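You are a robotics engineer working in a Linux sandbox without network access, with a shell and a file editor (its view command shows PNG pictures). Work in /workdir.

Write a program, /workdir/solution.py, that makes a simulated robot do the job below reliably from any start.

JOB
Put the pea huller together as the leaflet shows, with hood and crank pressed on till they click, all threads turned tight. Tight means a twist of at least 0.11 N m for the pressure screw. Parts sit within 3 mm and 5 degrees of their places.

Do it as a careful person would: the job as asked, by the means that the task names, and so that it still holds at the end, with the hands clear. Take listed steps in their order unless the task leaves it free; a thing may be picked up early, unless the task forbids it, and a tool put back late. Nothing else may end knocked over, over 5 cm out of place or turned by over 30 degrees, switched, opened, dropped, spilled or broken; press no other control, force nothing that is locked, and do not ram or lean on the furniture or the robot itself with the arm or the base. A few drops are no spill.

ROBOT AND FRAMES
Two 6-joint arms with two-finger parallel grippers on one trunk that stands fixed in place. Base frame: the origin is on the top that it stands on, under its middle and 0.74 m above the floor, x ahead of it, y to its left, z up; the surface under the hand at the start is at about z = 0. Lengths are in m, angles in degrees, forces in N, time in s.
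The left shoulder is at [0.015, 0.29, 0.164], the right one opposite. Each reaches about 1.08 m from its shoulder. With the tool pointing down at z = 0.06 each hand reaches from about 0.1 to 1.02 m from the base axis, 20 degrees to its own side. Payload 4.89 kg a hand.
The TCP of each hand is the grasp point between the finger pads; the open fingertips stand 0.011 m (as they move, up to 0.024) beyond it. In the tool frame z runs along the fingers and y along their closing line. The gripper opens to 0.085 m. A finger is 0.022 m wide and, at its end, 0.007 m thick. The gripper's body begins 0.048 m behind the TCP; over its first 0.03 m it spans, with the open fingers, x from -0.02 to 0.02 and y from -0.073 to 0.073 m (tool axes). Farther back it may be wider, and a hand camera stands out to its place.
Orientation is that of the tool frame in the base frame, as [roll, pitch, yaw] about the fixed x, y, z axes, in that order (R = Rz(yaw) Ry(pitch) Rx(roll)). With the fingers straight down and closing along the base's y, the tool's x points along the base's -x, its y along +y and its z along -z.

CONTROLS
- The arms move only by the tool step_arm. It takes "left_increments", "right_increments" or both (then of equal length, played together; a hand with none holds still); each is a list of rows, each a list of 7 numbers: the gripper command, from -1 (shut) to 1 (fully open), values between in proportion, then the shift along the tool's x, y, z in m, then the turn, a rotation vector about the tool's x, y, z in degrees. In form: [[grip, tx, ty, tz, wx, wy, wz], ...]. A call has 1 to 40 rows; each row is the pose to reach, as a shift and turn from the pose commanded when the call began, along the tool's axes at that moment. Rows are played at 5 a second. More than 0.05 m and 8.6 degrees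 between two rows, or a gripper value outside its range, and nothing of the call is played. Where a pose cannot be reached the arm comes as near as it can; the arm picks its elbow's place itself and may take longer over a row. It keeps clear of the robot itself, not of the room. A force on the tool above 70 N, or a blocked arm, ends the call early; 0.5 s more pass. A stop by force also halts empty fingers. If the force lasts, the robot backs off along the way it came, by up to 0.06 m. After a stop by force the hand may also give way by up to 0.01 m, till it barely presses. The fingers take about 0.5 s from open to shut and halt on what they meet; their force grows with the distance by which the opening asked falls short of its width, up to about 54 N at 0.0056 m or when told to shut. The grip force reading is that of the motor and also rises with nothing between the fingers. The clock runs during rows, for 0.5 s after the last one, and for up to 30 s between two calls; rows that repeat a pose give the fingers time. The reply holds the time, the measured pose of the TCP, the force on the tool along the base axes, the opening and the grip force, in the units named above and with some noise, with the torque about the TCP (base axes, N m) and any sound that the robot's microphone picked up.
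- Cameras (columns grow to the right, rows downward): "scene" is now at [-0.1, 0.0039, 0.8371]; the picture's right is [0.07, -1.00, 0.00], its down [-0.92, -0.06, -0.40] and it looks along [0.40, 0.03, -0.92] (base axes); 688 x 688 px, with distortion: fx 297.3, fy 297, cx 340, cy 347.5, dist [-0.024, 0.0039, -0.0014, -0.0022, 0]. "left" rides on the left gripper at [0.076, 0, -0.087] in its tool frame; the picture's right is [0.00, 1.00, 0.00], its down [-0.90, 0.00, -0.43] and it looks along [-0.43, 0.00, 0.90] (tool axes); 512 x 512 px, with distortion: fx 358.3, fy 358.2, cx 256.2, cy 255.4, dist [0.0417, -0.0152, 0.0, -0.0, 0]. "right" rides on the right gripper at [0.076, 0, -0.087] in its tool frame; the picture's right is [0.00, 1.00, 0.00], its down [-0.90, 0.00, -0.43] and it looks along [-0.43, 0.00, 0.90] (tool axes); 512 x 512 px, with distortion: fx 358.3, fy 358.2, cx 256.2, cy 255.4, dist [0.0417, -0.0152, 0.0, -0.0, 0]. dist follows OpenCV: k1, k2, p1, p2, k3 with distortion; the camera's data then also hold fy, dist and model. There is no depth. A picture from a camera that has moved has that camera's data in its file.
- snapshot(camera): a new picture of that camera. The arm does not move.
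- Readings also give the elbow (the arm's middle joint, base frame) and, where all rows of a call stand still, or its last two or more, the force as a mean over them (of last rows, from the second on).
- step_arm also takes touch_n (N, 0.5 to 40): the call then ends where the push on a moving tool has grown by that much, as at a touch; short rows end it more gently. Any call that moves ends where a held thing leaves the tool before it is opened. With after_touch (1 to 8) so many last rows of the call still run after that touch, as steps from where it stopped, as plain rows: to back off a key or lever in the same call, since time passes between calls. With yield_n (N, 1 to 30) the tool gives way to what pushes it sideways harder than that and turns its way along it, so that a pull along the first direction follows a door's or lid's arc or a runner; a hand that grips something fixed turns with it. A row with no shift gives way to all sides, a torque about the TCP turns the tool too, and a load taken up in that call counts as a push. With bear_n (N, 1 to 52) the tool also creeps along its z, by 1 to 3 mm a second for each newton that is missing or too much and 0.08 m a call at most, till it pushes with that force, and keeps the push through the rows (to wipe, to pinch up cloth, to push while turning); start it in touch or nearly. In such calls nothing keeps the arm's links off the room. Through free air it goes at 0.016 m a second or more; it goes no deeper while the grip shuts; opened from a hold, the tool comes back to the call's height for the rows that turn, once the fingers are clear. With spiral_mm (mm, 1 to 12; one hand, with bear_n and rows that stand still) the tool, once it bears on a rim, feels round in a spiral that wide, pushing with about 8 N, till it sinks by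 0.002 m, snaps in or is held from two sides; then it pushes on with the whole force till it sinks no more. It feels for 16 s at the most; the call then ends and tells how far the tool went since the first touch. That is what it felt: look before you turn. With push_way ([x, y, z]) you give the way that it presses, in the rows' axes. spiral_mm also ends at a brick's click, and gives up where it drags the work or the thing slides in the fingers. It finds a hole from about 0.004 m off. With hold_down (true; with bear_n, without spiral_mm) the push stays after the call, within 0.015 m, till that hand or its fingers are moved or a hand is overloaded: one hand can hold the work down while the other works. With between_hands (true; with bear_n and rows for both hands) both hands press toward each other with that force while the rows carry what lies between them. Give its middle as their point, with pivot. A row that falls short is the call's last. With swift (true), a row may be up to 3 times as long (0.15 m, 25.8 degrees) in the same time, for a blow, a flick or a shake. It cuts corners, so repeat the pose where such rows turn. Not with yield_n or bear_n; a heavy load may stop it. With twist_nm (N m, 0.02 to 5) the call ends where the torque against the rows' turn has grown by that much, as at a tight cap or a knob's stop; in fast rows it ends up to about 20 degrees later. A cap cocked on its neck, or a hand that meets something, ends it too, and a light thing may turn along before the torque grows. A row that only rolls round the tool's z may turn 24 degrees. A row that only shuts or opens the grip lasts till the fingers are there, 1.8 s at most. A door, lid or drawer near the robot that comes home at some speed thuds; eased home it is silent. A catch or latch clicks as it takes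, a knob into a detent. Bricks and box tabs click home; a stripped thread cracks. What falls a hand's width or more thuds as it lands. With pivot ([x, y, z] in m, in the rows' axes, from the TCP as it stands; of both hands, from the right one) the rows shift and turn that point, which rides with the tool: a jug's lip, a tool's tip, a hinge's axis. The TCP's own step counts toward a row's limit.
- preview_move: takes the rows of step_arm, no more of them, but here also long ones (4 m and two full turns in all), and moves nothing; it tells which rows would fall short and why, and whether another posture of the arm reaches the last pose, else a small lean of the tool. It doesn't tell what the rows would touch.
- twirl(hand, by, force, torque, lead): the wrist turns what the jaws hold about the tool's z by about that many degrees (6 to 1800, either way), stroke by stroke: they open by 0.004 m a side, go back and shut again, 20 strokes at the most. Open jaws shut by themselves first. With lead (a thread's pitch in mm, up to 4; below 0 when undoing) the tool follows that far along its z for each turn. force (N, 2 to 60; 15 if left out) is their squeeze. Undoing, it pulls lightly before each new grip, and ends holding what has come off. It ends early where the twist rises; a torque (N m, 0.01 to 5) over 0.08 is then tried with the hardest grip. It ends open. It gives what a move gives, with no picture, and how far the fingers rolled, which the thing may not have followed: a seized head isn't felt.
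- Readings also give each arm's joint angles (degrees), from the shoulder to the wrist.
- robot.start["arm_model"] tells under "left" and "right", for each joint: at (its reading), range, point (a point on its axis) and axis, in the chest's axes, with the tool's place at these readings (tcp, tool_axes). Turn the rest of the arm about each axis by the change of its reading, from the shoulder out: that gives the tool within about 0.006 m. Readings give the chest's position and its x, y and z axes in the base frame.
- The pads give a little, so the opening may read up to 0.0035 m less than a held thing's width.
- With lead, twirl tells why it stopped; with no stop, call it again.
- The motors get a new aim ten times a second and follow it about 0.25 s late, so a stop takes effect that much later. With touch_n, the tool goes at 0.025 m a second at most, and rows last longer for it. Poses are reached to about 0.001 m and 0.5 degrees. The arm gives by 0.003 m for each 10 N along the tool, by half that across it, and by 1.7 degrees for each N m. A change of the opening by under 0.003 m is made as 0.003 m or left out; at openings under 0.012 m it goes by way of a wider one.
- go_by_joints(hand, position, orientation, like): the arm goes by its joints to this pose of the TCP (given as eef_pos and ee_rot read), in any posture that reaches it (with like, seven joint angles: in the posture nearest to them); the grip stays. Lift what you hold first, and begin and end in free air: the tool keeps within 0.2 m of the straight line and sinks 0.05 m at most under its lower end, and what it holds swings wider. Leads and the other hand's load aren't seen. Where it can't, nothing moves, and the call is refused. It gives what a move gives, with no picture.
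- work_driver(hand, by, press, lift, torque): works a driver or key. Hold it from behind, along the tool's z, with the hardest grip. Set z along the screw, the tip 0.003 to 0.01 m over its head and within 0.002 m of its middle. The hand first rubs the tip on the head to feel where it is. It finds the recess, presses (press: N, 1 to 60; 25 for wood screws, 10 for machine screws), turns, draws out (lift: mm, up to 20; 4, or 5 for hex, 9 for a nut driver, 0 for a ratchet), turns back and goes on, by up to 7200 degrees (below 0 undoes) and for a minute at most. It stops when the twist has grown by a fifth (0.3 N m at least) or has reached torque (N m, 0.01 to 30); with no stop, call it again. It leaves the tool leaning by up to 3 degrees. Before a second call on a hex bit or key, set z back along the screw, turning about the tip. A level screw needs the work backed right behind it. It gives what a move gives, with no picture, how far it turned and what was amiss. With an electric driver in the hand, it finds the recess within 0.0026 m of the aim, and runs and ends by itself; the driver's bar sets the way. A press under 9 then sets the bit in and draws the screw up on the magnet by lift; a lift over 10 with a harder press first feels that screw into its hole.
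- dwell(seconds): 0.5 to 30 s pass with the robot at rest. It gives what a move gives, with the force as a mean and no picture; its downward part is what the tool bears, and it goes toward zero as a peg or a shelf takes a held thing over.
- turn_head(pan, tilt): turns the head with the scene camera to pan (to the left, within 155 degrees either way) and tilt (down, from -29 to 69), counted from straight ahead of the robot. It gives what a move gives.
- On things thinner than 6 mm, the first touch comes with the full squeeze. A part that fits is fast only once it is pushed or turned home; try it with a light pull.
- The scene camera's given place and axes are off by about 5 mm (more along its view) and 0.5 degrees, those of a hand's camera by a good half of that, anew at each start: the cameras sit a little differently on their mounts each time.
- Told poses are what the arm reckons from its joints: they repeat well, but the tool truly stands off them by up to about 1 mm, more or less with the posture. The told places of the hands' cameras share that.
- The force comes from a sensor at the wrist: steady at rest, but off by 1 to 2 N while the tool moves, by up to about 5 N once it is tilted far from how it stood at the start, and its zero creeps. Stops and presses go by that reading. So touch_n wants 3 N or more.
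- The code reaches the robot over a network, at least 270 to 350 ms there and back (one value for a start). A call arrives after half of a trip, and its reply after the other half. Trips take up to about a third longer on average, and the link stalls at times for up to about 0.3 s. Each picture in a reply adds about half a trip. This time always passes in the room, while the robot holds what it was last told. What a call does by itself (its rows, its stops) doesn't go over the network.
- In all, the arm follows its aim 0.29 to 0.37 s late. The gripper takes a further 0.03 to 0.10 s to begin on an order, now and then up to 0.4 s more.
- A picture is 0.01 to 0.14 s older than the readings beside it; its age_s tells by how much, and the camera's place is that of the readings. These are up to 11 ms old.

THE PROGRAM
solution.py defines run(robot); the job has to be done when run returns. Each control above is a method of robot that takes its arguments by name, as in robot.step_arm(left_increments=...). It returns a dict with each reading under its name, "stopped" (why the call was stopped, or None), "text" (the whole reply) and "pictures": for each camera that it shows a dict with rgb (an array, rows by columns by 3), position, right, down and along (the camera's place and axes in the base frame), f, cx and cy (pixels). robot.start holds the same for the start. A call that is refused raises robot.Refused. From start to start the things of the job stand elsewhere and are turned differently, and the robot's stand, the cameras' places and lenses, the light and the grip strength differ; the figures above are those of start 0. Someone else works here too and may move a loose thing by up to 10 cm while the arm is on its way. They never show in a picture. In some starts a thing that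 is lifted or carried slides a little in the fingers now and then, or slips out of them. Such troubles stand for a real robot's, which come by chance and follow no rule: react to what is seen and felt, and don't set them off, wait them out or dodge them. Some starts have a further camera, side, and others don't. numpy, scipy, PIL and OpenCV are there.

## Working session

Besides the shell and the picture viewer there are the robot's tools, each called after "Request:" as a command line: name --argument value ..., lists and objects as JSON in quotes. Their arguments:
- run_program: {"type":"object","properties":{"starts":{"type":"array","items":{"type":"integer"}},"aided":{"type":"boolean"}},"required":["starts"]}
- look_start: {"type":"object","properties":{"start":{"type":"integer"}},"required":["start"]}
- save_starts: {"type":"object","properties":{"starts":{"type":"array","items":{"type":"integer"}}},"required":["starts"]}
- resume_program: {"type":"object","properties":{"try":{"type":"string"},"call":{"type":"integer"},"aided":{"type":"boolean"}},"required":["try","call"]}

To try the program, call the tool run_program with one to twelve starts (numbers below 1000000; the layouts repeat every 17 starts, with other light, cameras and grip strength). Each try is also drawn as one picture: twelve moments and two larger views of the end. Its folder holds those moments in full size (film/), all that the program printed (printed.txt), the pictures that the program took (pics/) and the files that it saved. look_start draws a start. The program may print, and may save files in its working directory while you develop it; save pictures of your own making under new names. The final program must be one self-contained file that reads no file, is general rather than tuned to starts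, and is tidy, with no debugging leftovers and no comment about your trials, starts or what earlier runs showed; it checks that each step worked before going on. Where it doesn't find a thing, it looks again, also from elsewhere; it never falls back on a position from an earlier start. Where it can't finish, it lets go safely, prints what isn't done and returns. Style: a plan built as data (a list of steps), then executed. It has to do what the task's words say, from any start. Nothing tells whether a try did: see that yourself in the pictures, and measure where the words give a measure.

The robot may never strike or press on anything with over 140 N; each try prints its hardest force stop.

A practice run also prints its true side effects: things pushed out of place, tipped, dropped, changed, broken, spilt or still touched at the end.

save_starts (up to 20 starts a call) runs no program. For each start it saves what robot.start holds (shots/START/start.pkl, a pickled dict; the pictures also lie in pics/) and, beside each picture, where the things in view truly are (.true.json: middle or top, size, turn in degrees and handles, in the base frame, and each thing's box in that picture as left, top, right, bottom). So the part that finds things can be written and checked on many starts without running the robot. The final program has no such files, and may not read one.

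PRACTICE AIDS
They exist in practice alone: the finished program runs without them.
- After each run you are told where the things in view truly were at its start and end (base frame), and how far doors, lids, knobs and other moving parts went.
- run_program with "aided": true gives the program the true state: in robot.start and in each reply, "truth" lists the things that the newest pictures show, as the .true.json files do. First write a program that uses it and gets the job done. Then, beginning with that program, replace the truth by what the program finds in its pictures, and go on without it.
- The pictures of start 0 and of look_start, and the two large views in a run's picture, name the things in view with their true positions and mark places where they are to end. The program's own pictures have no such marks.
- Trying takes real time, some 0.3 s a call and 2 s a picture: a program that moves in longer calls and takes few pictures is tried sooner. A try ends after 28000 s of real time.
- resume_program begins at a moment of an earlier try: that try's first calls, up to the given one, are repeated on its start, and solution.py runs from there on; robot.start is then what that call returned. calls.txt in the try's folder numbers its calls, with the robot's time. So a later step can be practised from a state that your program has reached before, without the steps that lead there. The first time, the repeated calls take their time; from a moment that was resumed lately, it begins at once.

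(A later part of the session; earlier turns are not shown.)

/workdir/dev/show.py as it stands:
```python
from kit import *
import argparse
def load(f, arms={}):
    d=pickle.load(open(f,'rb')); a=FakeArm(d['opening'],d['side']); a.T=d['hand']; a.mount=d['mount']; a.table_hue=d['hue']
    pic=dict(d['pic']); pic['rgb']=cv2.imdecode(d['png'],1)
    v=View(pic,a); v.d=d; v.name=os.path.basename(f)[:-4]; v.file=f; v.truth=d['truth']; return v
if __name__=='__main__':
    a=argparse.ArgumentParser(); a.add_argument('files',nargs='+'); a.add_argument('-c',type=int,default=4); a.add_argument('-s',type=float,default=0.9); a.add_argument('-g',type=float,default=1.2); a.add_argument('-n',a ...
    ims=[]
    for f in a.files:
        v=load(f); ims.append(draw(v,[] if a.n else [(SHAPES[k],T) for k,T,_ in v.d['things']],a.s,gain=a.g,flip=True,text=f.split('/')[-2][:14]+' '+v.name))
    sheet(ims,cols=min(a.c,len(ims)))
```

Request:
run_program --starts '[54,56,57,58,59,60,61,62,63,64,65,66]'

```text
start 54: the program ran to its end; ended at 1423 s after 635 calls; force stops 0; side effects: none; picture: runs/029_start54/film.png
truly, at the start (base frame, m): pea pan middle [0.125, 0.176, 0.018], turned 167.0 degrees; white drive roller middle [0.288, -0.239, 0.023], turned 68.0 degrees; black rubber roller middle [0.353, -0.234, 0.023], turned 9.0 degrees; bearing block middle [0.116, -0.077, 0.015], turned 162.0 degrees; bearing block middle [0.221, -0.26, 0.015], turned -19.0 degrees; feed chute middle [0.274, 0.214, 0.019], turned -4.0 degrees; huller hood middle [0.434, 0.352, 0.013], turned 38.0 degrees; pressure screw middle [0.46, -0.174, 0.014], turned 159.0 degrees; pressure screw middle [0.343, -0.428, 0.014], turned 7.0 degrees; huller crank middle [0.144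, -0.164, 0.01], turned -9.0 degrees; huller leaflet middle [0.617, 0.003, 0.133], turned -96.0 degrees; screw holder middle [0.315, -0.365, 0.009], turned 0.0 degrees; roller rest middle [0.321, -0.231, 0.007], turned -96.0 degrees
truly, at the end (base frame, m): pea pan middle [0.203, 0.0, 0.026], turned -90.0 degrees; white drive roller middle [0.29, -0.011, 0.08], turned -180.0 degrees; feed chute middle [0.235, 0.0, 0.086], turned -90.0 degrees; huller hood middle [0.29, 0.0, 0.141], turned -90.0 degrees; pressure screw middle [0.29, -0.057, 0.161], turned 152.0 degrees; pressure screw middle [0.29, 0.057, 0.161], turned 97.0 degrees; huller crank middle [0.291, -0.107, 0.052], turned 1.0 degrees
The block: it slipped out of the fingers
The block: it slipped out of the fingers
The block: it slipped out of the fingers

start 56: the program ran to its end; ended at 980 s after 415 calls; force stops 0; side effects: none; picture: runs/029_start56/film.png
truly, at the start (base frame, m): pea pan middle [0.286, 0.11, 0.018], turned 28.0 degrees; white drive roller middle [0.3, -0.348, 0.023], turned 71.0 degrees; black rubber roller middle [0.364, -0.34, 0.023], turned 12.0 degrees; bearing block middle [0.466, -0.29, 0.015], turned -3.0 degrees; feed chute middle [0.089, 0.168, 0.019], turned -75.0 degrees; huller hood middle [0.354, 0.242, 0.013], turned 5.0 degrees; pressure screw middle [0.352, -0.217, 0.014], turned 24.0 degrees; pressure screw middle [0.083, -0.066, 0.014], turned 60.0 degrees; huller crank middle [0.216, -0.255, 0.01], turned 0.0 degrees; huller leaflet middle [0.577, 0.005, 0.133], turned -86.0 degrees
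truly, at the end (base frame, m): pea pan middle [0.203, -0.1, 0.026], turned -90.0 degrees; white drive roller middle [0.29, -0.111, 0.08], turned 180.0 degrees; feed chute middle [0.235, -0.1, 0.086], turned -90.0 degrees; huller hood middle [0.29, -0.1, 0.141], turned 90.0 degrees; pressure screw middle [0.29, -0.157, 0.161], turned 58.0 degrees; pressure screw middle [0.29, -0.043, 0.161], turned 27.0 degrees; huller crank middle [0.29, -0.207, 0.052], turned 171.0 degrees

start 57: the program ran to its end; ended at 1299 s after 550 calls; force stops 0; side effects: none; picture: runs/029_start57/film.png
truly, at the start (base frame, m): pea pan middle [0.122, 0.089, 0.018], turned 163.0 degrees; white drive roller middle [0.298, -0.33, 0.023], turned 62.0 degrees; black rubber roller middle [0.363, -0.331, 0.023], turned 3.0 degrees; bearing block middle [0.387, -0.162, 0.015], turned -173.0 degrees; bearing block middle [0.119, -0.283, 0.015], turned 137.0 degrees; feed chute middle [0.107, 0.271, 0.019], turned 79.0 degrees; huller hood middle [0.369, 0.225, 0.013], turned 65.0 degrees; pressure screw middle [0.44, -0.346, 0.014], turned -33.0 degrees; pressure screw middle [0.368, -0.563, 0.014], turned -137.0 degrees; huller crank middle [0.194, -0.251, 0.01], turned 2.0 degrees; huller leaflet middle [0.587, -0.129, 0.133], turned -88.0 degrees; screw holder middle [0.315, -0.465, 0.009], turned 0.0 degrees; roller rest middle [0.332, -0.324, 0.007], turned -102.0 degrees
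truly, at the end (base frame, m): pea pan middle [0.203, -0.1, 0.026], turned -90.0 degrees; white drive roller middle [0.29, -0.111, 0.08], turned 180.0 degrees; feed chute middle [0.235, -0.1, 0.086], turned -90.0 degrees; huller hood middle [0.29, -0.1, 0.141], turned 90.0 degrees; pressure screw middle [0.29, -0.157, 0.161], turned 0.0 degrees; pressure screw middle [0.29, -0.043, 0.161], turned -25.0 degrees; huller crank middle [0.29, -0.207, 0.052], turned 179.0 degrees
The white roller: it may lie another way round
  SLID chute 2.4
  SLID chute 2.5
  SLID chute 2.3
The hood: it did not go into its place
  SLID screw 1.3

start 58: the program ran to its end; ended at 1232 s after 531 calls; force stops 0; side effects: none; picture: runs/029_start58/film.png
truly, at the start (base frame, m): pea pan middle [0.391, 0.165, 0.018], turned 20.0 degrees; white drive roller middle [0.301, -0.237, 0.023], turned 77.0 degrees; black rubber roller middle [0.364, -0.222, 0.023], turned 18.0 degrees; bearing block middle [0.354, -0.104, 0.015], turned 55.0 degrees; bearing block middle [0.113, -0.062, 0.015], turned -2.0 degrees; feed chute middle [0.167, 0.296, 0.019], turned -76.0 degrees; huller hood middle [0.355, 0.372, 0.013], turned -85.0 degrees; pressure screw middle [0.433, -0.445, 0.014], turned 131.0 degrees; huller crank middle [0.169, -0.14, 0.01], turned 10.0 degrees; huller leaflet middle [0.603, 0.097, 0.133], turned -92.0 degrees; roller rest middle [0.332, -0.224, 0.007], turned -87.0 degrees
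truly, at the end (base frame, m): pea pan middle [0.203, 0.0, 0.026], turned -90.0 degrees; white drive roller middle [0.29, -0.011, 0.08], turned 180.0 degrees; black rubber roller middle [0.29, 0.001, 0.11], turned 0.0 degrees; bearing block middle [0.29, -0.056, 0.131], turned -90.0 degrees; bearing block middle [0.29, 0.057, 0.131], turned -90.0 degrees; feed chute middle [0.235, 0.0, 0.086], turned -90.0 degrees; huller hood middle [0.29, 0.0, 0.141], turned 90.0 degrees; pressure screw middle [0.29, -0.057, 0.161], turned -165.0 degrees; pressure screw middle [0.29, 0.057, 0.161], turned 96.0 degrees; huller crank middle [0.29, -0.107, 0.052], turned 180.0 degrees
The black roller: it slipped out of the fingers
The chute: it does not lie where it was seen
The hood: it slipped out of the fingers
  SLID screw 2.1

start 59: the program ran to its end; ended at 1078 s after 470 calls; force stops 0; side effects: none; picture: runs/029_start59/film.png
truly, at the start (base frame, m): pea pan middle [0.324, 0.196, 0.018], turned 73.0 degrees; white drive roller middle [0.283, -0.243, 0.023], turned 76.0 degrees; black rubber roller middle [0.347, -0.229, 0.023], turned 18.0 degrees; bearing block middle [0.373, -0.107, 0.015], turned 49.0 degrees; bearing block middle [0.43, -0.319, 0.015], turned 166.0 degrees; feed chute middle [0.096, 0.163, 0.019], turned 67.0 degrees; huller hood middle [0.372, 0.349, 0.013], turned -127.0 degrees; pressure screw middle [0.078, -0.148, 0.014], turned -131.0 degrees; pressure screw middle [0.191, -0.279, 0.014], turned 117.0 degrees; huller crank middle [0.171, -0.127, 0.01], turned -6.0 degrees; huller leaflet middle [0.592, -0.042, 0.133], turned -97.0 degrees; screw holder middle [0.315, -0.365, 0.009], turned 0.0 degrees
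truly, at the end (base frame, m): pea pan middle [0.203, -0.001, 0.026], turned -90.0 degrees; white drive roller middle [0.291, -0.011, 0.08], turned -180.0 degrees; feed chute middle [0.235, 0.0, 0.086], turned -90.0 degrees; huller hood middle [0.29, 0.0, 0.141], turned 90.0 degrees; pressure screw middle [0.29, -0.057, 0.161], turned -110.0 degrees; pressure screw middle [0.29, 0.057, 0.161], turned 166.0 degrees; huller crank middle [0.29, -0.107, 0.052], turned 178.0 degrees
  SLID block 2.2
The hood: it slipped out of the fingers
The hood: it slipped out of the fingers

start 60: the program ran to its end; ended at 2032 s after 960 calls; force stops 0; side effects: none; picture: runs/029_start60/film.png
truly, at the start (base frame, m): pea pan middle [0.297, 0.325, 0.018], turned 93.0 degrees; white drive roller middle [0.284, -0.078, 0.023], turned 74.0 degrees; black rubber roller middle [0.348, -0.066, 0.023], turned 15.0 degrees; bearing block middle [0.143, -0.087, 0.015], turned 25.0 degrees; bearing block middle [0.203, -0.088, 0.015], turned 134.0 degrees; huller hood middle [0.331, 0.47, 0.013], turned -80.0 degrees; pressure screw middle [0.381, -0.241, 0.014], turned -169.0 degrees; pressure screw middle [0.053, -0.252, 0.014], turned -164.0 degrees; huller crank middle [0.105, -0.002, 0.01], turned 5.0 degrees; huller leaflet middle [0.522, 0.229, 0.133], turned -89.0 degrees; roller rest middle [0.316, -0.066, 0.007], turned -90.0 degrees
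truly, at the end (base frame, m): pea pan middle [0.153, 0.15, 0.026], turned -90.0 degrees; white drive roller middle [0.24, 0.139, 0.08], turned -180.0 degrees; black rubber roller middle [0.24, 0.149, 0.11], turned 180.0 degrees; bearing block middle [0.24, 0.206, 0.131], turned -90.0 degrees; bearing block middle [0.235, 0.093, 0.141], turned 90.0 degrees; feed chute middle [0.185, 0.15, 0.086], turned -90.0 degrees; huller hood middle [0.328, 0.411, 0.013], turned -98.0 degrees; pressure screw middle [0.381, -0.241, 0.014], turned -169.0 degrees; pressure screw middle [0.053, -0.252, 0.014], turned -164.0 degrees; huller crank middle [0.105, -0.002, 0.01], turned 5.0 degrees
The pan: it slipped out of the fingers
  SLID pan 7.6
The hood: it has turned in the fingers
  SLID hood 2.7
The hood: it has turned in the fingers
  SLID hood 5.1
The hood: it has turned in the fingers
The hood: it slipped out of the fingers
  SLID hood 5.2
The hood: it has turned in the fingers
The hood: it has turned in the fingers
  SLID hood 4.2
The hood: it has turned in the fingers
  SLID hood 4.1
The hood: it has turned in the fingers
The hood: it slipped out of the fingers
  SLID hood 7.8
The hood: it has turned in the fingers
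  SLID hood 4.0
The hood: it has turned in the fingers
  SLID hood 3.7
The hood: it has turned in the fingers
Stopped: the hood could not be fitted. Not done: hood, screw, screw, crank.

start 61: the program ran to its end; ended at 993 s after 419 calls; force stops 0; side effects: none; picture: runs/029_start61/film.png
truly, at the start (base frame, m): pea pan middle [0.248, 0.205, 0.018], turned -106.0 degrees; white drive roller middle [0.283, -0.17, 0.023], turned 76.0 degrees; black rubber roller middle [0.347, -0.156, 0.023], turned 17.0 degrees; bearing block middle [0.416, -0.275, 0.015], turned 16.0 degrees; bearing block middle [0.034, -0.129, 0.015], turned -147.0 degrees; feed chute middle [0.058, 0.217, 0.019], turned -55.0 degrees; huller hood middle [0.335, 0.339, 0.013], turned 15.0 degrees; pressure screw middle [0.156, -0.296, 0.014], turned -104.0 degrees; pressure screw middle [0.373, -0.021, 0.014], turned -3.0 degrees; huller crank middle [0.119, -0.116, 0.01], turned 34.0 degrees; huller leaflet middle [0.603, 0.05, 0.133], turned -83.0 degrees; roller rest middle [0.315, -0.157, 0.007], turned -88.0 degrees; screw holder middle [0.315, -0.315, 0.009], turned 0.0 degrees
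truly, at the end (base frame, m): pea pan middle [0.203, 0.05, 0.026], turned -90.0 degrees; white drive roller middle [0.291, 0.039, 0.08], turned 180.0 degrees; feed chute middle [0.235, 0.05, 0.086], turned -90.0 degrees; huller hood middle [0.29, 0.05, 0.141], turned -90.0 degrees; pressure screw middle [0.29, 0.107, 0.161], turned -42.0 degrees; pressure screw middle [0.29, -0.007, 0.161], turned -75.0 degrees; huller crank middle [0.29, -0.057, 0.052], turned 179.0 degrees

start 62: the program ran to its end; ended at 1119 s after 460 calls; force stops 0; side effects: none; picture: runs/029_start62/film.png
truly, at the start (base frame, m): pea pan middle [0.188, 0.253, 0.018], turned 64.0 degrees; white drive roller middle [0.246, -0.185, 0.023], turned 71.0 degrees; black rubber roller middle [0.31, -0.176, 0.023], turned 13.0 degrees; bearing block middle [0.356, -0.317, 0.015], turned 111.0 degrees; bearing block middle [0.048, -0.225, 0.015], turned 86.0 degrees; feed chute middle [0.033, 0.131, 0.019], turned -68.0 degrees; huller hood middle [0.344, 0.449, 0.013], turned -14.0 degrees; pressure screw middle [0.346, -0.37, 0.014], turned 128.0 degrees; pressure screw middle [0.424, -0.206, 0.014], turned -88.0 degrees; huller crank middle [0.092, -0.139, 0.01], turned -1.0 degrees; huller leaflet middle [0.539, 0.07, 0.133], turned -97.0 degrees; roller rest middle [0.278, -0.175, 0.007], turned -93.0 degrees
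truly, at the end (base frame, m): pea pan middle [0.154, 0.05, 0.026], turned -90.0 degrees; white drive roller middle [0.24, 0.039, 0.08], turned 180.0 degrees; black rubber roller middle [0.24, 0.05, 0.11], turned 0.0 degrees; bearing block middle [0.24, -0.006, 0.131], turned 90.0 degrees; feed chute middle [0.185, 0.05, 0.086], turned -90.0 degrees; huller hood middle [0.24, 0.05, 0.141], turned -90.0 degrees; pressure screw middle [0.24, -0.007, 0.161], turned -169.0 degrees; pressure screw middle [0.24, 0.107, 0.161], turned -49.0 degrees; huller crank middle [0.24, -0.057, 0.052], turned 3.0 degrees
The pan: it has turned in the fingers

start 63: the program ran to its end; ended at 1202 s after 522 calls; force stops 0; side effects: none; picture: runs/029_start63/film.png
truly, at the start (base frame, m): pea pan middle [0.248, 0.067, 0.018], turned 7.0 degrees; white drive roller middle [0.198, -0.333, 0.023], turned 73.0 degrees; black rubber roller middle [0.262, -0.323, 0.023], turned 14.0 degrees; bearing block middle [0.331, -0.361, 0.015], turned -159.0 degrees; bearing block middle [0.331, -0.418, 0.015], turned -150.0 degrees; feed chute middle [0.063, 0.262, 0.019], turned 127.0 degrees; huller hood middle [0.21, 0.309, 0.013], turned -115.0 degrees; pressure screw middle [0.325, -0.205, 0.014], turned -69.0 degrees; pressure screw middle [0.271, -0.111, 0.014], turned -92.0 degrees; huller crank middle [0.003, -0.261, 0.01], turned 11.0 degrees; huller leaflet middle [0.514, -0.129, 0.133], turned -92.0 degrees
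truly, at the end (base frame, m): pea pan middle [0.103, -0.1, 0.026], turned -90.0 degrees; white drive roller middle [0.19, -0.111, 0.08], turned -180.0 degrees; black rubber roller middle [0.19, -0.099, 0.11], turned 0.0 degrees; bearing block middle [0.19, -0.156, 0.131], turned -90.0 degrees; feed chute middle [0.135, -0.1, 0.086], turned -90.0 degrees; huller hood middle [0.19, -0.1, 0.141], turned -90.0 degrees; pressure screw middle [0.19, -0.043, 0.161], turned -121.0 degrees; pressure screw middle [0.19, -0.157, 0.161], turned -121.0 degrees; huller crank middle [0.19, -0.207, 0.052], turned 177.0 degrees
The screw: the fingers closed to 0 mm instead of 25 mm
  SLID crank 1.2

start 64: the program ran to its end; ended at 1384 s after 611 calls; force stops 0; side effects: none; picture: runs/029_start64/film.png
truly, at the start (base frame, m): pea pan middle [0.137, 0.2, 0.018], turned 108.0 degrees; white drive roller middle [0.329, -0.155, 0.023], turned 77.0 degrees; black rubber roller middle [0.393, -0.139, 0.023], turned 18.0 degrees; bearing block middle [0.43, -0.279, 0.015], turned 53.0 degrees; bearing block middle [0.183, -0.285, 0.015], turned -11.0 degrees; feed chute middle [0.246, 0.42, 0.019], turned -122.0 degrees; huller hood middle [0.395, 0.372, 0.013], turned 73.0 degrees; pressure screw middle [0.37, 0.066, 0.014], turned 98.0 degrees; pressure screw middle [0.125, -0.225, 0.014], turned 71.0 degrees; huller crank middle [0.137, -0.059, 0.01], turned -25.0 degrees; huller leaflet middle [0.579, 0.013, 0.133], turned -91.0 degrees; roller rest middle [0.361, -0.141, 0.007], turned -87.0 degrees; screw holder middle [0.315, -0.315, 0.009], turned 0.0 degrees
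truly, at the end (base frame, m): pea pan middle [0.203, 0.051, 0.026], turned -90.0 degrees; white drive roller middle [0.29, 0.039, 0.08], turned 180.0 degrees; feed chute middle [0.235, 0.05, 0.086], turned -90.0 degrees; huller hood middle [0.29, 0.05, 0.141], turned -90.0 degrees; pressure screw middle [0.29, -0.007, 0.161], turned 23.0 degrees; pressure screw middle [0.29, 0.107, 0.161], turned 66.0 degrees; huller crank middle [0.29, -0.057, 0.052], turned 180.0 degrees
The block: it did not go into its place
  SLID chute 7.0
The hood: it slipped out of the fingers
The hood: it slipped out of the fingers

start 65: the program ran to its end; ended at 983 s after 418 calls; force stops 0; side effects: none; picture: runs/029_start65/film.png
truly, at the start (base frame, m): pea pan middle [0.238, 0.193, 0.018], turned 56.0 degrees; white drive roller middle [0.287, -0.186, 0.023], turned 76.0 degrees; black rubber roller middle [0.351, -0.171, 0.023], turned 17.0 degrees; bearing block middle [0.351, 0.134, 0.015], turned 144.0 degrees; bearing block middle [0.338, -0.058, 0.015], turned -97.0 degrees; feed chute middle [0.203, 0.347, 0.019], turned -22.0 degrees; huller hood middle [0.383, 0.353, 0.013], turned 140.0 degrees; pressure screw middle [0.466, -0.203, 0.014], turned 113.0 degrees; huller crank middle [0.114, -0.062, 0.01], turned -31.0 degrees; huller leaflet middle [0.541, 0.053, 0.133], turned -88.0 degrees; screw holder middle [0.315, -0.315, 0.009], turned 0.0 degrees
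truly, at the end (base frame, m): pea pan middle [0.203, 0.05, 0.026], turned -90.0 degrees; white drive roller middle [0.29, 0.039, 0.08], turned -180.0 degrees; black rubber roller middle [0.29, 0.051, 0.11], turned 0.0 degrees; bearing block middle [0.29, 0.107, 0.131], turned -90.0 degrees; feed chute middle [0.235, 0.05, 0.086], turned -90.0 degrees; huller hood middle [0.29, 0.05, 0.141], turned 90.0 degrees; pressure screw middle [0.29, -0.007, 0.161], turned 20.0 degrees; pressure screw middle [0.29, 0.107, 0.161], turned 169.0 degrees; huller crank middle [0.29, -0.057, 0.052], turned 180.0 degrees

start 66: the program ran to its end; ended at 1020 s after 425 calls; force stops 0; side effects: none; picture: runs/029_start66/film.png
truly, at the start (base frame, m): pea pan middle [0.375, 0.222, 0.018], turned -16.0 degrees; white drive roller middle [0.297, -0.115, 0.023], turned 76.0 degrees; black rubber roller middle [0.36, -0.101, 0.023], turned 17.0 degrees; bearing block middle [0.169, -0.133, 0.015], turned -153.0 degrees; bearing block middle [0.405, 0.023, 0.015], turned 23.0 degrees; feed chute middle [0.377, 0.439, 0.019], turned -74.0 degrees; huller hood middle [0.099, 0.222, 0.013], turned 53.0 degrees; pressure screw middle [0.46, -0.302, 0.014], turned 152.0 degrees; pressure screw middle [0.493, -0.164, 0.014], turned 95.0 degrees; huller crank middle [0.112, -0.039, 0.01], turned 19.0 degrees; huller leaflet middle [0.599, 0.085, 0.133], turned -92.0 degrees; roller rest middle [0.328, -0.102, 0.007], turned -89.0 degrees; screw holder middle [0.315, -0.265, 0.009], turned 0.0 degrees
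truly, at the end (base frame, m): pea pan middle [0.203, 0.1, 0.026], turned -90.0 degrees; white drive roller middle [0.29, 0.089, 0.08], turned 180.0 degrees; black rubber roller middle [0.29, 0.101, 0.11], turned 0.0 degrees; bearing block middle [0.29, 0.157, 0.131], turned -90.0 degrees; bearing block middle [0.29, 0.044, 0.131], turned 90.0 degrees; feed chute middle [0.235, 0.1, 0.086], turned -90.0 degrees; huller hood middle [0.29, 0.1, 0.141], turned 90.0 degrees; pressure screw middle [0.29, 0.043, 0.161], turned -148.0 degrees; pressure screw middle [0.29, 0.157, 0.161], turned 143.0 degrees; huller crank middle [0.29, -0.007, 0.052], turned 176.0 degrees
The pan: it does not lie where it was seen
```

```bash
cd /workdir; grep -n "CHOICE\|^The \|SLID\|sits_\|fit block\|fit chute" runs/029_start60/log.txt | cut -c1-190 | head -60
```

```text
87:  CHOICE left w 17.2 cost 0.0 spread 18 tilts [0. 0.] aside [0 0] to [171.7 149.9   8.   -0.    0.    0.2]
107:The pan: it slipped out of the fingers. Looking again.
144:  CHOICE right w 17.2 cost 0.0 spread 18 tilts [0.3 0. ] aside [0 0] to [171.4 150.    8.   -0.    0.   -0. ]
172:  SLID pan 7.6
189:>> sits_pan real 925 cpu 142
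194:  CHOICE right w 30 cost 0.0 spread 18 tilts [0. 0.] aside [0 0] to [ 239.1  150.    80.  -180.    -0.   180. ]
234:>> sits_whiteroller real 965 cpu 144
239:  CHOICE right w 30 cost 0.0 spread 18 tilts [0. 0.] aside [0 0] to [239.1 150.  110.   -0.    0.   -0. ]
280:>> sits_blackroller real 1006 cpu 146
285:  CHOICE right w 20.8 cost 0.0 spread 18 tilts [0. 0.] aside [0 0] to [239.1  93.  116.    0.   -0.  180. ]
290:  fit block [ 202.9  -87.3   -0.     0.     0.  -137.2] moved [-0.5 -0.7 -0.   0.   0.  -0.9] mis 0.8 agree 0.99
294:  fit block [ 202.9  -87.7   -0.     0.     0.  -136.1] moved [ 0.2  0.3 -0.   0.   0.   1.2] mis 0.5 agree 0.97
300:  fit block [ 202.7  -87.5    0.5   -0.    -0.1 -136.3] moved [-0.  -0.   0.5 -0.   0.  -0. ] mis 0.5 agree 0.89
308:  fit block [239.5  92.8 142.3   0.1   0.1 179.6] moved [-0.  -0.   0.5 -0.   0.  -0. ] mis 0.5 agree 0.79
324:>> sits_block real 1048 cpu 147
325:  fit block [239.1  93.9 115.7   0.9   0.   -0.5] moved [-0.1  0.9 -0.3  0.9  0.  -0.5] mis 1.0 agree 0.97
329:  CHOICE right w 20.8 cost 0.0 spread 18 tilts [0. 0.] aside [0 0] to [239.2 207.  116.    0.   -0.  180. ]
333:  fit block [142.4 -86.9   0.    0.    0.  -64.4] moved [-0.9  0.3 -0.   0.   0.   0.2] mis 0.9 agree 0.99
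337:  fit block [142.5 -87.1  -0.    0.    0.  -65.1] moved [ 0.2 -0.  -0.  -0.   0.  -0.7] mis 0.3 agree 0.94
343:  fit block [142.6 -87.    0.   -0.1   0.  -65. ] moved [-0. -0.  0. -0.  0. -0.] mis 0.0 agree 0.82
352:  fit block [240.  206.3 142.6  -0.2  -0.1 179.8] moved [-0. -0. -0. -0.  0. -0.] mis 0.0 agree 0.92
375:>> sits_block real 1098 cpu 149
376:  fit block [239.9 206.7 116.    0.8   2.2   0.1] moved [ 0.7 -0.3  0.   0.8  2.2  0.1] mis 1.9 agree 0.96
385:  CHOICE left w 64 cost 6 spread 18 tilts [15. 15.] aside [0 0] to [ 137.8 -129.7    0.     0.     0.    30. ]
390:  fit chute [180.1 542.9  -0.   -0.   -0.  103.8] moved [ 0.2  0.2 -0.  -0.   0.   0. ] mis 0.3 agree 0.95
394:  fit chute [179.8 542.8  -0.   -0.   -0.  103.8] moved [ 0.   0.3 -0.  -0.   0.   0. ] mis 0.3 agree 0.86
400:  fit chute [179.8 542.7   0.1   0.    0.  103.9] moved [-0.  -0.   0.1 -0.   0.   0. ] mis 0.1 agree 0.77
409:  fit chute [ 138.9 -129.7   25.1   -0.1    0.2   29.9] moved [ 0.  -0.1  0.4 -0.  -0.  -0. ] mis 0.4 agree 0.86
421:  CHOICE left w 12 cost 0.0 spread 18 tilts [0. 0.] aside [0 0] to [205.4 150.1  67.5  -0.    0.    0.2]
426:  fit chute [ 137.8 -130.3   -0.     0.    -0.    29.8] moved [-0.3 -0.5 -0.   0.  -0.  -0.2] mis 0.7 agree 0.90
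430:  fit chute [ 138.2 -130.2   -0.     0.     0.    29.9] moved [ 0.4 -0.1 -0.   0.   0.   0.1] mis 0.5 agree 0.84
436:  fit chute [ 137.8 -129.5   -0.5    0.3    0.    30.1] moved [-0.  -0.  -0.4 -0.  -0.  -0. ] mis 0.4 agree 0.83
444:  fit chute [204.6 150.5 101.6   0.   -0.1   0.3] moved [-0.  -0.  -0.3 -0.  -0.   0. ] mis 0.3 agree 0.89
461:>> sits_chute real 1186 cpu 153
462:  fit chute [206.6 149.7  68.3   0.1  -3.7  -0. ] moved [ 1.2 -0.4  0.6  0.1 -0.5 -0.2] mis 1.4 agree 0.83
466:  CHOICE left w 56 cost 0.0 spread 18 tilts [0. 0.] aside [0 0] to [239.4 150.2 128.   -0.    0.    0.2]
516:The hood: it has turned in the fingers. Looking again.
554:  CHOICE left w 56 cost 0.0 spread 18 tilts [0. 0.] aside [0 0] to [ 239.4  150.2  128.     0.    -0.  -179.8]
598:  SLID hood 2.7
604:The hood: it has turned in the fingers. Looking again.
642:  CHOICE left w 56 cost 0.0 spread 18 tilts [0. 0.] aside [0 0] to [239.4 150.2 128.   -0.    0.    0.2]
688:  SLID hood 5.1
694:The hood: it has turned in the fingers. Looking again.
729:  CHOICE left w 56 cost 0.0 spread 18 tilts [0. 0.] aside [0 0] to [ 239.4  150.2  128.     0.    -0.  -179.8]
746:The hood: it slipped out of the fingers. Looking again.
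778:  CHOICE left w 56 cost 1 spread 18 tilts [0. 0.] aside [0 0] to [ 239.4  150.2  128.     0.    -0.  -179.8]
824:  SLID hood 5.2
830:The hood: it has turned in the fingers. Looking again.
867:  CHOICE left w 56 cost 1 spread 18 tilts [0. 0.] aside [0 0] to [239.4 150.2 128.   -0.    0.    0.2]
917:The hood: it has turned in the fingers. Looking again.
954:  CHOICE left w 56 cost 0.0 spread 18 tilts [0. 0.] aside [0 0] to [ 239.4  150.2  128.     0.    -0.  -179.8]
998:  SLID hood 4.2
1004:The hood: it has turned in the fingers. Looking again.
1044:  CHOICE left w 56 cost 0.0 spread 18 tilts [0. 0.] aside [0 0] to [239.4 150.2 128.   -0.    0.    0.2]
1089:  SLID hood 4.1
1094:The hood: it has turned in the fingers. Looking again.
1132:  CHOICE left w 56 cost 0.0 spread 18 tilts [15. 15.] aside [0 0] to [239.4 150.2 128.   -0.    0.    0.2]
1176:The hood: it slipped out of the fingers. Looking again.
1209:  CHOICE left w 56 cost 0.0 spread 18 tilts [15. 15.] aside [0 0] to [ 239.4  150.2  128.     0.    -0.  -179.8]
1242:  SLID hood 7.8
```

```bash
cd /workdir; sed -n '305,328p;380,516p' runs/029_start60/log.txt | cut -c1-210 | grep -v "preview\|^>> sag\|^>> in_hand"
```

```text
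  VIEW v050_sag_block
  fit block [239.5  92.8 142.3   0.1   0.1 179.6] moved [-0.  -0.   0.5 -0.   0.  -0. ] mis 0.5 agree 0.79
  SAG block -0.52 85
[211] 448s r n2  [239.5  92.7 180.8] [-179.9    0.1  179.7] F[-0.9 -0.1 -0.3] w20.7/49
[212] 451s r n10 {'touch_n': 8} [239.4  92.5 154.7] [ 179.8    0.  -179.9] F[-1.  -0.2  0.6] w20.7/49 stopped in row 10 (right hand): TOUCH
[213] 452s r n1 {'touch_n': 8} [239.5  93.  154.9] [ 179.8    0.  -179.9] F[-0.8  0.2  1.2] w20.7/49 stopped in row 1 (right hand): TOUCH
[214] 454s r n3  [239.5  93.  154.9] [ 179.8    0.  -179.9] F[-1.   0.6 -0.3] w31.9/0
[215] 456s r n5  [239.1  92.9 200. ] [ 179.8    0.  -179.9] F[-0.2  0.3 -0.2] w31.9/0
>> in_place_block real 1039 cpu 147
[217] 458s r n1  [239.1  92.9 199.9] [ 179.8    0.  -179.9] F[-0.4  0.5 -0.7] w31.9/0
[218] 462s r n9  [229.3  83.4 224.9] [ 179.9   14.8 -135. ] F[-0.8 -0.2 -0.2] w84.8/0
  VIEW v051_in_place_block
[221] 468s r n20  [250.7  92.7 224.4] [179.8  12.9  -6.8] F[-0.1  0.2  0.4] w84.8/0
[222] 469s r n2  [252.8  93.1 224. ] [-180.    14.9    0. ] F[ 1.1  0.6 -0.1] w84.8/0
  VIEW v052_in_place_block
>> sits_block real 1048 cpu 147
  fit block [239.1  93.9 115.7   0.9   0.   -0.5] moved [-0.1  0.9 -0.3  0.9  0.  -0.5] mis 1.0 agree 0.97
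>> choose_block real 1048 cpu 147
[259] 538s r n20  [ 268.3 -919.4  366. ] [-179.9    0.8  141.1] F[-0.3  0.8  0. ] w85.1/0
[260] 544s r n17  [-270.9 -781.6  379.1] [180.    0.1  40.2] F[-0.5 -0.1  0.1] w85.1/0
  CHOICE left w 64 cost 6 spread 18 tilts [15. 15.] aside [0 0] to [ 137.8 -129.7    0.     0.     0.    30. ]
>> pick_chute real 1110 cpu 150
[264] 551s l n20  [225.5 551.2 210.2] [-179.9  -12.2 -160.1] F[0.6 0.3 0.7] w85.1/0
[265] 553s l n5  [224.3 528.9 149.1] [-179.9  -15.  -166.1] F[0.4 0.1 1. ] w85.1/0
  VIEW v059_pick_chute
  fit chute [180.1 542.9  -0.   -0.   -0.  103.8] moved [ 0.2  0.2 -0.  -0.   0.   0. ] mis 0.3 agree 0.95
  BEST chute [180.1 542.9  -0.   -0.   -0.  103.8] a0.95 e269 c0.58 s0.20 d-0.06 | next [189.8 502.8  -0.    0.   -0.  -76.2] a0.75 e206 c0.50 s0.17 d0.00
[267] 557s l n6  [207.  524.8  86.1] [-179.9  -15.  -166.1] F[ 0.4 -0.1  1. ] w85.1/0
  VIEW v060_pick_chute
  fit chute [179.8 542.8  -0.   -0.   -0.  103.8] moved [ 0.   0.3 -0.  -0.   0.   0. ] mis 0.3 agree 0.86
[269] 559s l n2  [205.3 524.1  79.2] [-179.9  -15.  -166.1] F[0.3 0.1 1. ] w82.0/0
[270] 562s l n8 {'touch_n': 8} [195.9 522.2  42.5] [-179.9  -15.  -166.1] F[ 0.6 -0.2  1.1] w82.0/0
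[271] 563s l n3  [196.  522.   42.7] [-179.9  -15.  -166.1] F[-0.2 -0.6  0.9] w64.1/49
  VIEW v061_sag_chute
  fit chute [179.8 542.7   0.1   0.    0.  103.9] moved [-0.  -0.   0.1 -0.   0.   0. ] mis 0.1 agree 0.77
  SAG chute -0.15 320
[273] 566s l n4 {'touch_n': 15} [195.5 521.8  67.5] [-179.9  -15.  -166.1] F[ 0.6  0.  -1. ] w64.1/49
[274] 571s l n20  [328.6  22.3 215.8] [180.  -9. 137.] F[ 0.   0.7 -1.2] w64.1/49
[275] 576s l n18  [ 123.5 -150.8   67.5] [-179.8  -14.8  119.9] F[-0.1  0.3 -0.9] w64.1/48
>> lower_chute real 1135 cpu 151
  VIEW v062_sag_chute
  fit chute [ 138.9 -129.7   25.1   -0.1    0.2   29.9] moved [ 0.  -0.1  0.4 -0.  -0.  -0. ] mis 0.4 agree 0.86
  SAG chute -0.4 372
[277] 578s l n2  [ 122.9 -150.6   67. ] [179.7 -15.1 120. ] F[-0.4  0.4 -0.8] w64.1/49
[278] 579s l n2  [ 122.9 -150.5   67.5] [179.7 -15.1 120. ] F[ 0.4  0.3 -0.8] w64.1/49
[279] 580s l n2  [ 122.9 -150.5   67.5] [179.7 -15.1 120. ] F[-0.1  0.1 -0.6] w64.1/48
[280] 584s l n10 {'touch_n': 5} [ 122.7 -151.    42.5] [-179.9  -15.2  119.9] F[-0.5  1.3  1.2] w64.1/48 stopped in row 10 (left hand): TOUCH
[281] 585s l n1 {'touch_n': 5} [ 122.7 -151.1   42.5] [-179.9  -15.1  119.9] F[0.3 0.5 0.2] w64.1/48 stopped in row 1 (left hand): TOUCH
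[282] 587s l n3  [ 122.7 -151.1   42.4] [-179.9  -15.1  119.9] F[-0.1  0.3  0.6] w75.3/0
[283] 589s l n5  [ 128.6 -161.    85.9] [-179.9  -15.   119.9] F[-0.3  0.  -0.1] w75.3/0
>> choose_chute real 1146 cpu 151
  CHOICE left w 12 cost 0.0 spread 18 tilts [0. 0.] aside [0 0] to [205.4 150.1  67.5  -0.    0.    0.2]
>> pick_chute real 1146 cpu 151
[286] 591s l n3  [ 128.3 -161.1  201.1] [-179.9  -14.9  119.9] F[-0.3  0.   0.2] w75.3/0
[287] 596s l n19  [ 116.8 -141.9  157.1] [-179.9   -0.1 -149.9] F[-0.1  0.6  0.5] w85.1/0
  VIEW v063_pick_chute
  fit chute [ 137.8 -130.3   -0.     0.    -0.    29.8] moved [-0.3 -0.5 -0.   0.  -0.  -0.2] mis 0.7 agree 0.90
  BEST chute [ 137.8 -130.3   -0.     0.    -0.    29.8] a0.90 e263 c0.75 s0.24 d-0.06 | next [ 102.1 -150.8   -0.    -0.    -0.  -150.2] a0.74 e200 c0.61 s0.20 d0.00
[289] 600s l n6  [ 117.2 -142.1   92.7] [-179.8   -0.1 -149.9] F[0.1 0.8 0.5] w40.0/0
  VIEW v064_pick_chute
  fit chute [ 138.2 -130.2   -0.     0.     0.    29.9] moved [ 0.4 -0.1 -0.   0.   0.   0.1] mis 0.5 agree 0.84
[291] 602s l n2  [ 117.1 -142.5   85.6] [ 179.7    0.  -149.9] F[0.2 0.4 0.9] w30.0/0
[292] 605s l n8 {'touch_n': 8} [ 116.7 -142.1   47.9] [ 179.8    0.  -149.9] F[0.2 0.2 0.7] w30.0/0
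[293] 606s l n3  [ 116.7 -142.    48. ] [ 179.8    0.  -149.9] F[-0.3  0.3  0.6] w12.0/48
  VIEW v065_sag_chute
  fit chute [ 137.8 -129.5   -0.5    0.3    0.    30.1] moved [-0.  -0.  -0.4 -0.  -0.  -0. ] mis 0.4 agree 0.83
  SAG chute 0.45 276
[295] 609s l n4 {'touch_n': 15} [ 117.  -142.5   72.7] [-179.8   -0.1 -150.4] F[ 0.3  0.1 -1.1] w12.0/49
[296] 614s l n18  [180.  150.4 149.8] [ 180.     0.2 -179.7] F[ 0.1  0.3 -1. ] w12.0/49
>> lower_chute real 1166 cpu 153
  VIEW v066_sag_chute
  fit chute [204.6 150.5 101.6   0.   -0.1   0.3] moved [-0.  -0.  -0.3 -0.  -0.   0. ] mis 0.3 agree 0.89
  SAG chute 0.27 323
[298] 616s l n2  [180.  150.4 150. ] [ 180.     0.2 -179.7] F[ 0.3  0.5 -1.2] w12.0/48
[299] 617s l n2  [181.1 149.6 149.5] [ 180.     0.2 -179.7] F[ 0.2  0.4 -1.1] w12.0/49
[300] 621s l n13 {'touch_n': 8} [181.4 149.7 115.7] [ 180.     0.2 -179.7] F[-0.1  0.4  0.6] w12.0/48 stopped in row 13 (left hand): TOUCH
[301] 623s l n2 {'touch_n': 8} [181.1 150.  115.8] [-180.    -0.1 -179.9] F[0.2 1.2 2.2] w12.0/49 stopped in row 2 (left hand): TOUCH
[302] 624s l n3  [181.1 150.  115.8] [-179.9    0.  -179.9] F[0.4 0.1 0.6] w23.2/0
[303] 626s l n5  [180.  150.5 161.2] [-179.9    0.  -179.9] F[0.  0.1 0.2] w23.2/0
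>> in_place_chute real 1177 cpu 153
[305] 628s l n1  [180.3 150.2 200.4] [-179.9    0.  -179.9] F[ 0.1  0.2 -0.1] w23.2/0
[306] 631s l n9  [154.6 119.9 219.4] [-179.9   14.9 -134.8] F[-0.3  0.7  0.3] w85.1/0
  VIEW v067_in_place_chute
[309] 637s l n20  [197.8 160.7 219.4] [179.9   2.9  97.8] F[-0.4 -0.6  0.1] w85.1/0
[310] 640s l n9  [213.2 179.1 219.5] [179.9  15.   45.3] F[0.3 0.  0.6] w85.1/0
  VIEW v068_in_place_chute
>> sits_chute real 1186 cpu 153
  fit chute [206.6 149.7  68.3   0.1  -3.7  -0. ] moved [ 1.2 -0.4  0.6  0.1 -0.5 -0.2] mis 1.4 agree 0.83
>> choose_hood real 1186 cpu 153
  CHOICE left w 56 cost 0.0 spread 18 tilts [0. 0.] aside [0 0] to [239.4 150.2 128.   -0.    0.    0.2]
>> pick_hood real 1187 cpu 153
[314] 647s l n20  [323.4 325.2 209.5] [180.    0.1 175.8] F[0.2 0.4 0.3] w85.1/0
[315] 652s l n20  [330.7 471.  138.1] [179.8  -0.1 -80.2] F[0.  0.2 0.4] w85.1/0
  VIEW v069_pick_hood
  fit hood [ 330.7  470.4   -0.    -0.     0.  -170. ] moved [ 0.3  0.4 -0.  -0.  -0.   0.1] mis 0.5 agree 0.98
  BEST hood [ 330.7  470.4   -0.    -0.     0.  -170. ] a0.98 e196 c0.92 s0.27 d-0.05 | next [ 330.6  470.8   26.1  180.     0.  -169.9] a0.35 e172 c0.97 s0.27 d0.00
[317] 656s l n6  [330.7 471.1  73.3] [179.9   0.  -80.2] F[0.  0.3 0.5] w85.1/0
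  VIEW v070_pick_hood
  fit hood [ 330.8  470.1   -0.    -0.     0.  -169.9] moved [-0.1  0.3 -0.  -0.  -0.   0. ] mis 0.3 agree 0.98
[319] 658s l n2  [330.9 470.4  66.2] [179.9   0.  -79.7] F[0.1 0.4 0.5] w73.9/0
[320] 660s l n8 {'touch_n': 8} [331.  470.1  28.4] [179.9   0.  -79.7] F[0.  0.5 0.4] w73.9/0
[321] 662s l n3  [330.8 470.   28.5] [179.9   0.  -79.8] F[-0.3  0.1  1.7] w56.0/48
  VIEW v071_sag_hood
  fit hood [ 330.7  470.1   -0.4   -0.1   -0.2 -169.8] moved [ 0.   0.  -0.4 -0.   0.   0. ] mis 0.4 agree 0.84
  SAG hood 0.44 211
[323] 664s l n4 {'touch_n': 15} [330.3 469.8  53.3] [179.9   0.  -80.2] F[ 0.1  0.8 -1.4] w56.0/49
[324] 670s l n20  [328.4 279.6 204.4] [179.8   0.3 171.8] F[ 0.5  0.4 -1.4] w56.0/48
[325] 673s l n14  [238.8 149.8 181.7] [-179.7    0.2   89.8] F[-3.1  0.1  1.4] w56.0/48
>> lower_hood real 1214 cpu 154
  VIEW v072_sag_hood
  fit hood [238.6 149.7 152.7  -0.1   0.4  -0.2] moved [-0.   0.  -0.5  0.   0.   0. ] mis 0.5 agree 0.87
  SAG hood 0.54 202
[327] 675s l n2  [238.8 149.8 181.7] [-179.7    0.2   89.8] F[-3.4  0.   1.3] w56.0/48
[328] 677s l n2  [238.8 149.8 181.7] [-179.7    0.2   89.8] F[-3.4 -0.1  1.6] w56.0/49
[329] 678s l n2  [239.5 150.1 182.5] [179.9   0.3  89.9] F[-4.7 -0.3  2.3] w56.0/48
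[330] 680s l n10 {'touch_n': 8} [239.  149.3 172. ] [179.8   0.5  89.7] F[-3.1 -0.1  1.1] w56.0/48 stopped in row 7 (left hand): TOUCH
[331] 682s l n7 {'touch_n': 8} [238.8 149.2 171.7] [179.8   0.1  89.8] F[-2.7 -0.7  1.3] w56.0/48 stopped in row 4 (left hand): TOUCH
[332] 684s l n3  [240.7 151.8 182. ] [179.9  -0.4  91.2] F[-0.2  0.1 -1.5] w56.0/49
  VIEW v073_sag_hood
  fit hood [240.7 152.  148.4   0.4  -0.    1.2] moved [-0.   0.  -5.1 -0.   0.   0. ] mis 5.1 agree 0.26
  SAG hood 5.08 63
[334] 689s l n20  [345.5 373.6 206.9] [ 179.8    0.1 -135.7] F[ 0.3  0.2 -1.3] w56.0/48
[335] 694s l n18  [330.6 470.8  70. ] [-179.9    0.1  -80. ] F[ 0.1  0.3 -0.9] w56.0/48
[336] 695s l n2  [330.9 469.6  68.8] [-179.9    0.1  -80. ] F[-0.2  0.4 -1.1] w56.0/48
>> lower_hood real 1238 cpu 155
  VIEW v074_sag_hood
  fit hood [ 330.9  469.7   41.3   -0.1    0.  -170. ] moved [ 0. -0.  1.  0. -0.  0.] mis 1.0 agree 0.27
  SAG hood -0.97 49
[338] 698s l n2  [330.9 469.6  68.8] [-179.9    0.   -80. ] F[-0.3  0.4 -1. ] w56.0/48
[339] 701s l n15 {'touch_n': 5} [330.3 469.4  41.1] [180.    0.1 -80. ] F[ 0.1  0.5 -1.2] w56.0/49 stopped in row 12 (left hand): TOUCH
[340] 702s l n6 {'touch_n': 5} [331.1 469.3  41.3] [-179.9    0.1  -80. ] F[ 0.   0.4 -1.2] w56.0/49 stopped in row 2 (left hand): TOUCH
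[341] 703s l n6 {'touch_n': 5} [331.  469.2  40.9] [-179.9    0.1  -80. ] F[ 0.1 -0.2 -1.3] w56.0/48 stopped in row 2 (left hand): TOUCH
The hood: it has turned in the fingers. Looking again.
```

```bash
cd /workdir; sed -n '345,380p' runs/029_start60/log.txt | cut -c1-180 | grep -v "preview\|^>> sag\|^>> in_hand"; cd dev; R=../runs/029_start60; python3 show.py $R/v052* $R/v056* $R/v057* $R/v058* $R/v066* $R/v067* $R/v068* $R/v072* -n -c 4 -s 0.9
```

```text
[234] 487s r n4 {'touch_n': 15} [142.3 -87.3  64.1] [180.   0. -65.] F[-0.5  0.4 -0.4] w20.7/49
[235] 492s r n20  [233.8 189.6 215.1] [ 179.7   -0.1 -173.5] F[-0.4  0.3 -1.1] w20.7/49
[236] 494s r n4  [240.2 206.1 181.7] [179.8   0.  179.8] F[-0.2 -0.3 -0.8] w20.7/49
>> lower_block real 1069 cpu 149
  VIEW v056_sag_block
  fit block [240.  206.3 142.6  -0.2  -0.1 179.8] moved [-0. -0. -0. -0.  0. -0.] mis 0.0 agree 0.92
  SAG block 0.01 95
[238] 496s r n2  [240.2 206.1 181.9] [179.8   0.  179.8] F[-0.2  0.2 -0.5] w20.7/48
[239] 497s r n2  [238.9 207.1 180.5] [-179.7    0.1  179.8] F[ 0.1  0.7 -0.4] w20.7/49
[240] 499s r n2  [238.9 207.1 180.5] [-179.7    0.1  179.8] F[-0.1  0.5 -0.2] w20.7/49
[241] 502s r n10 {'touch_n': 8} [239.6 207.3 154.9] [ 179.8    0.2 -179.7] F[ 1.4 -0.8  4.4] w20.7/49
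[242] 503s r n1 {'touch_n': 8} [239.7 207.4 154.9] [-180.    -0.1  179.8] F[ 1.1 -1.7 11.4] w20.7/49
[243] 504s r n1 {'touch_n': 8} [239.4 207.3 154.2] [179.7   0.1 179.8] F[1.9 1.1 0.9] w20.7/48
[244] 505s r n1 {'touch_n': 8} [239.4 207.6 153.1] [-179.7    0.1 -179.8] F[ 2.5  1.8 18.2] w20.7/49
[245] 506s r n1 {'touch_n': 8} [239.5 207.5 153.1] [-179.8    0.  -179.8] F[ 2.3  1.3 20.2] w20.7/49
[246] 508s r n1 {'touch_n': 8} [239.4 207.4 153.1] [179.7   0.2 179.8] F[ 1.9  0.8 21.5] w20.7/49
[247] 510s r n3  [239.5 207.3 153.7] [179.7   0.2 179.9] F[0.1 0.9 0. ] w31.9/0
[248] 512s r n5  [237.8 205.6 187.7] [179.9  -0.3 179.9] F[-0.4  0.5  0. ] w31.9/0
[249] 514s r n2  [239.4 207.  198.9] [179.7   0.2 179.9] F[-0.8  0.7 -0.4] w31.9/0
>> in_place_block real 1089 cpu 149
[251] 516s r n1  [239.4 206.8 200.8] [179.7   0.2 179.9] F[-1.   1.1 -0.4] w31.9/0
[252] 519s r n9  [230.2 197.5 224.9] [-179.9   15.  -135.1] F[-2.  -1.5  0. ] w85.1/0
  VIEW v057_in_place_block
[255] 525s r n20  [251.9 206.7 224.9] [179.9  12.9  -6.5] F[-0.5  1.   1. ] w85.1/0
[256] 526s r n2  [252.2 206.9 224. ] [180.   15.2  -0.2] F[0.4 0.4 0.6] w85.1/0
  VIEW v058_in_place_block
>> sits_block real 1098 cpu 149
  fit block [239.9 206.7 116.    0.8   2.2   0.1] moved [ 0.7 -0.3  0.   0.8  2.2  0.1] mis 1.9 agree 0.96
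>> choose_chute real 1098 cpu 149
>> choose_chute real 1099 cpu 149
[258] 533s r n20  [ 380.1 -340.4  344.9] [-179.8    2.5  -92. ] F[-0.9 -0.3 -0.2] w85.1/0
[259] 538s r n20  [ 268.3 -919.4  366. ] [-179.9    0.8  141.1] F[-0.3  0.8  0. ] w85.1/0
```

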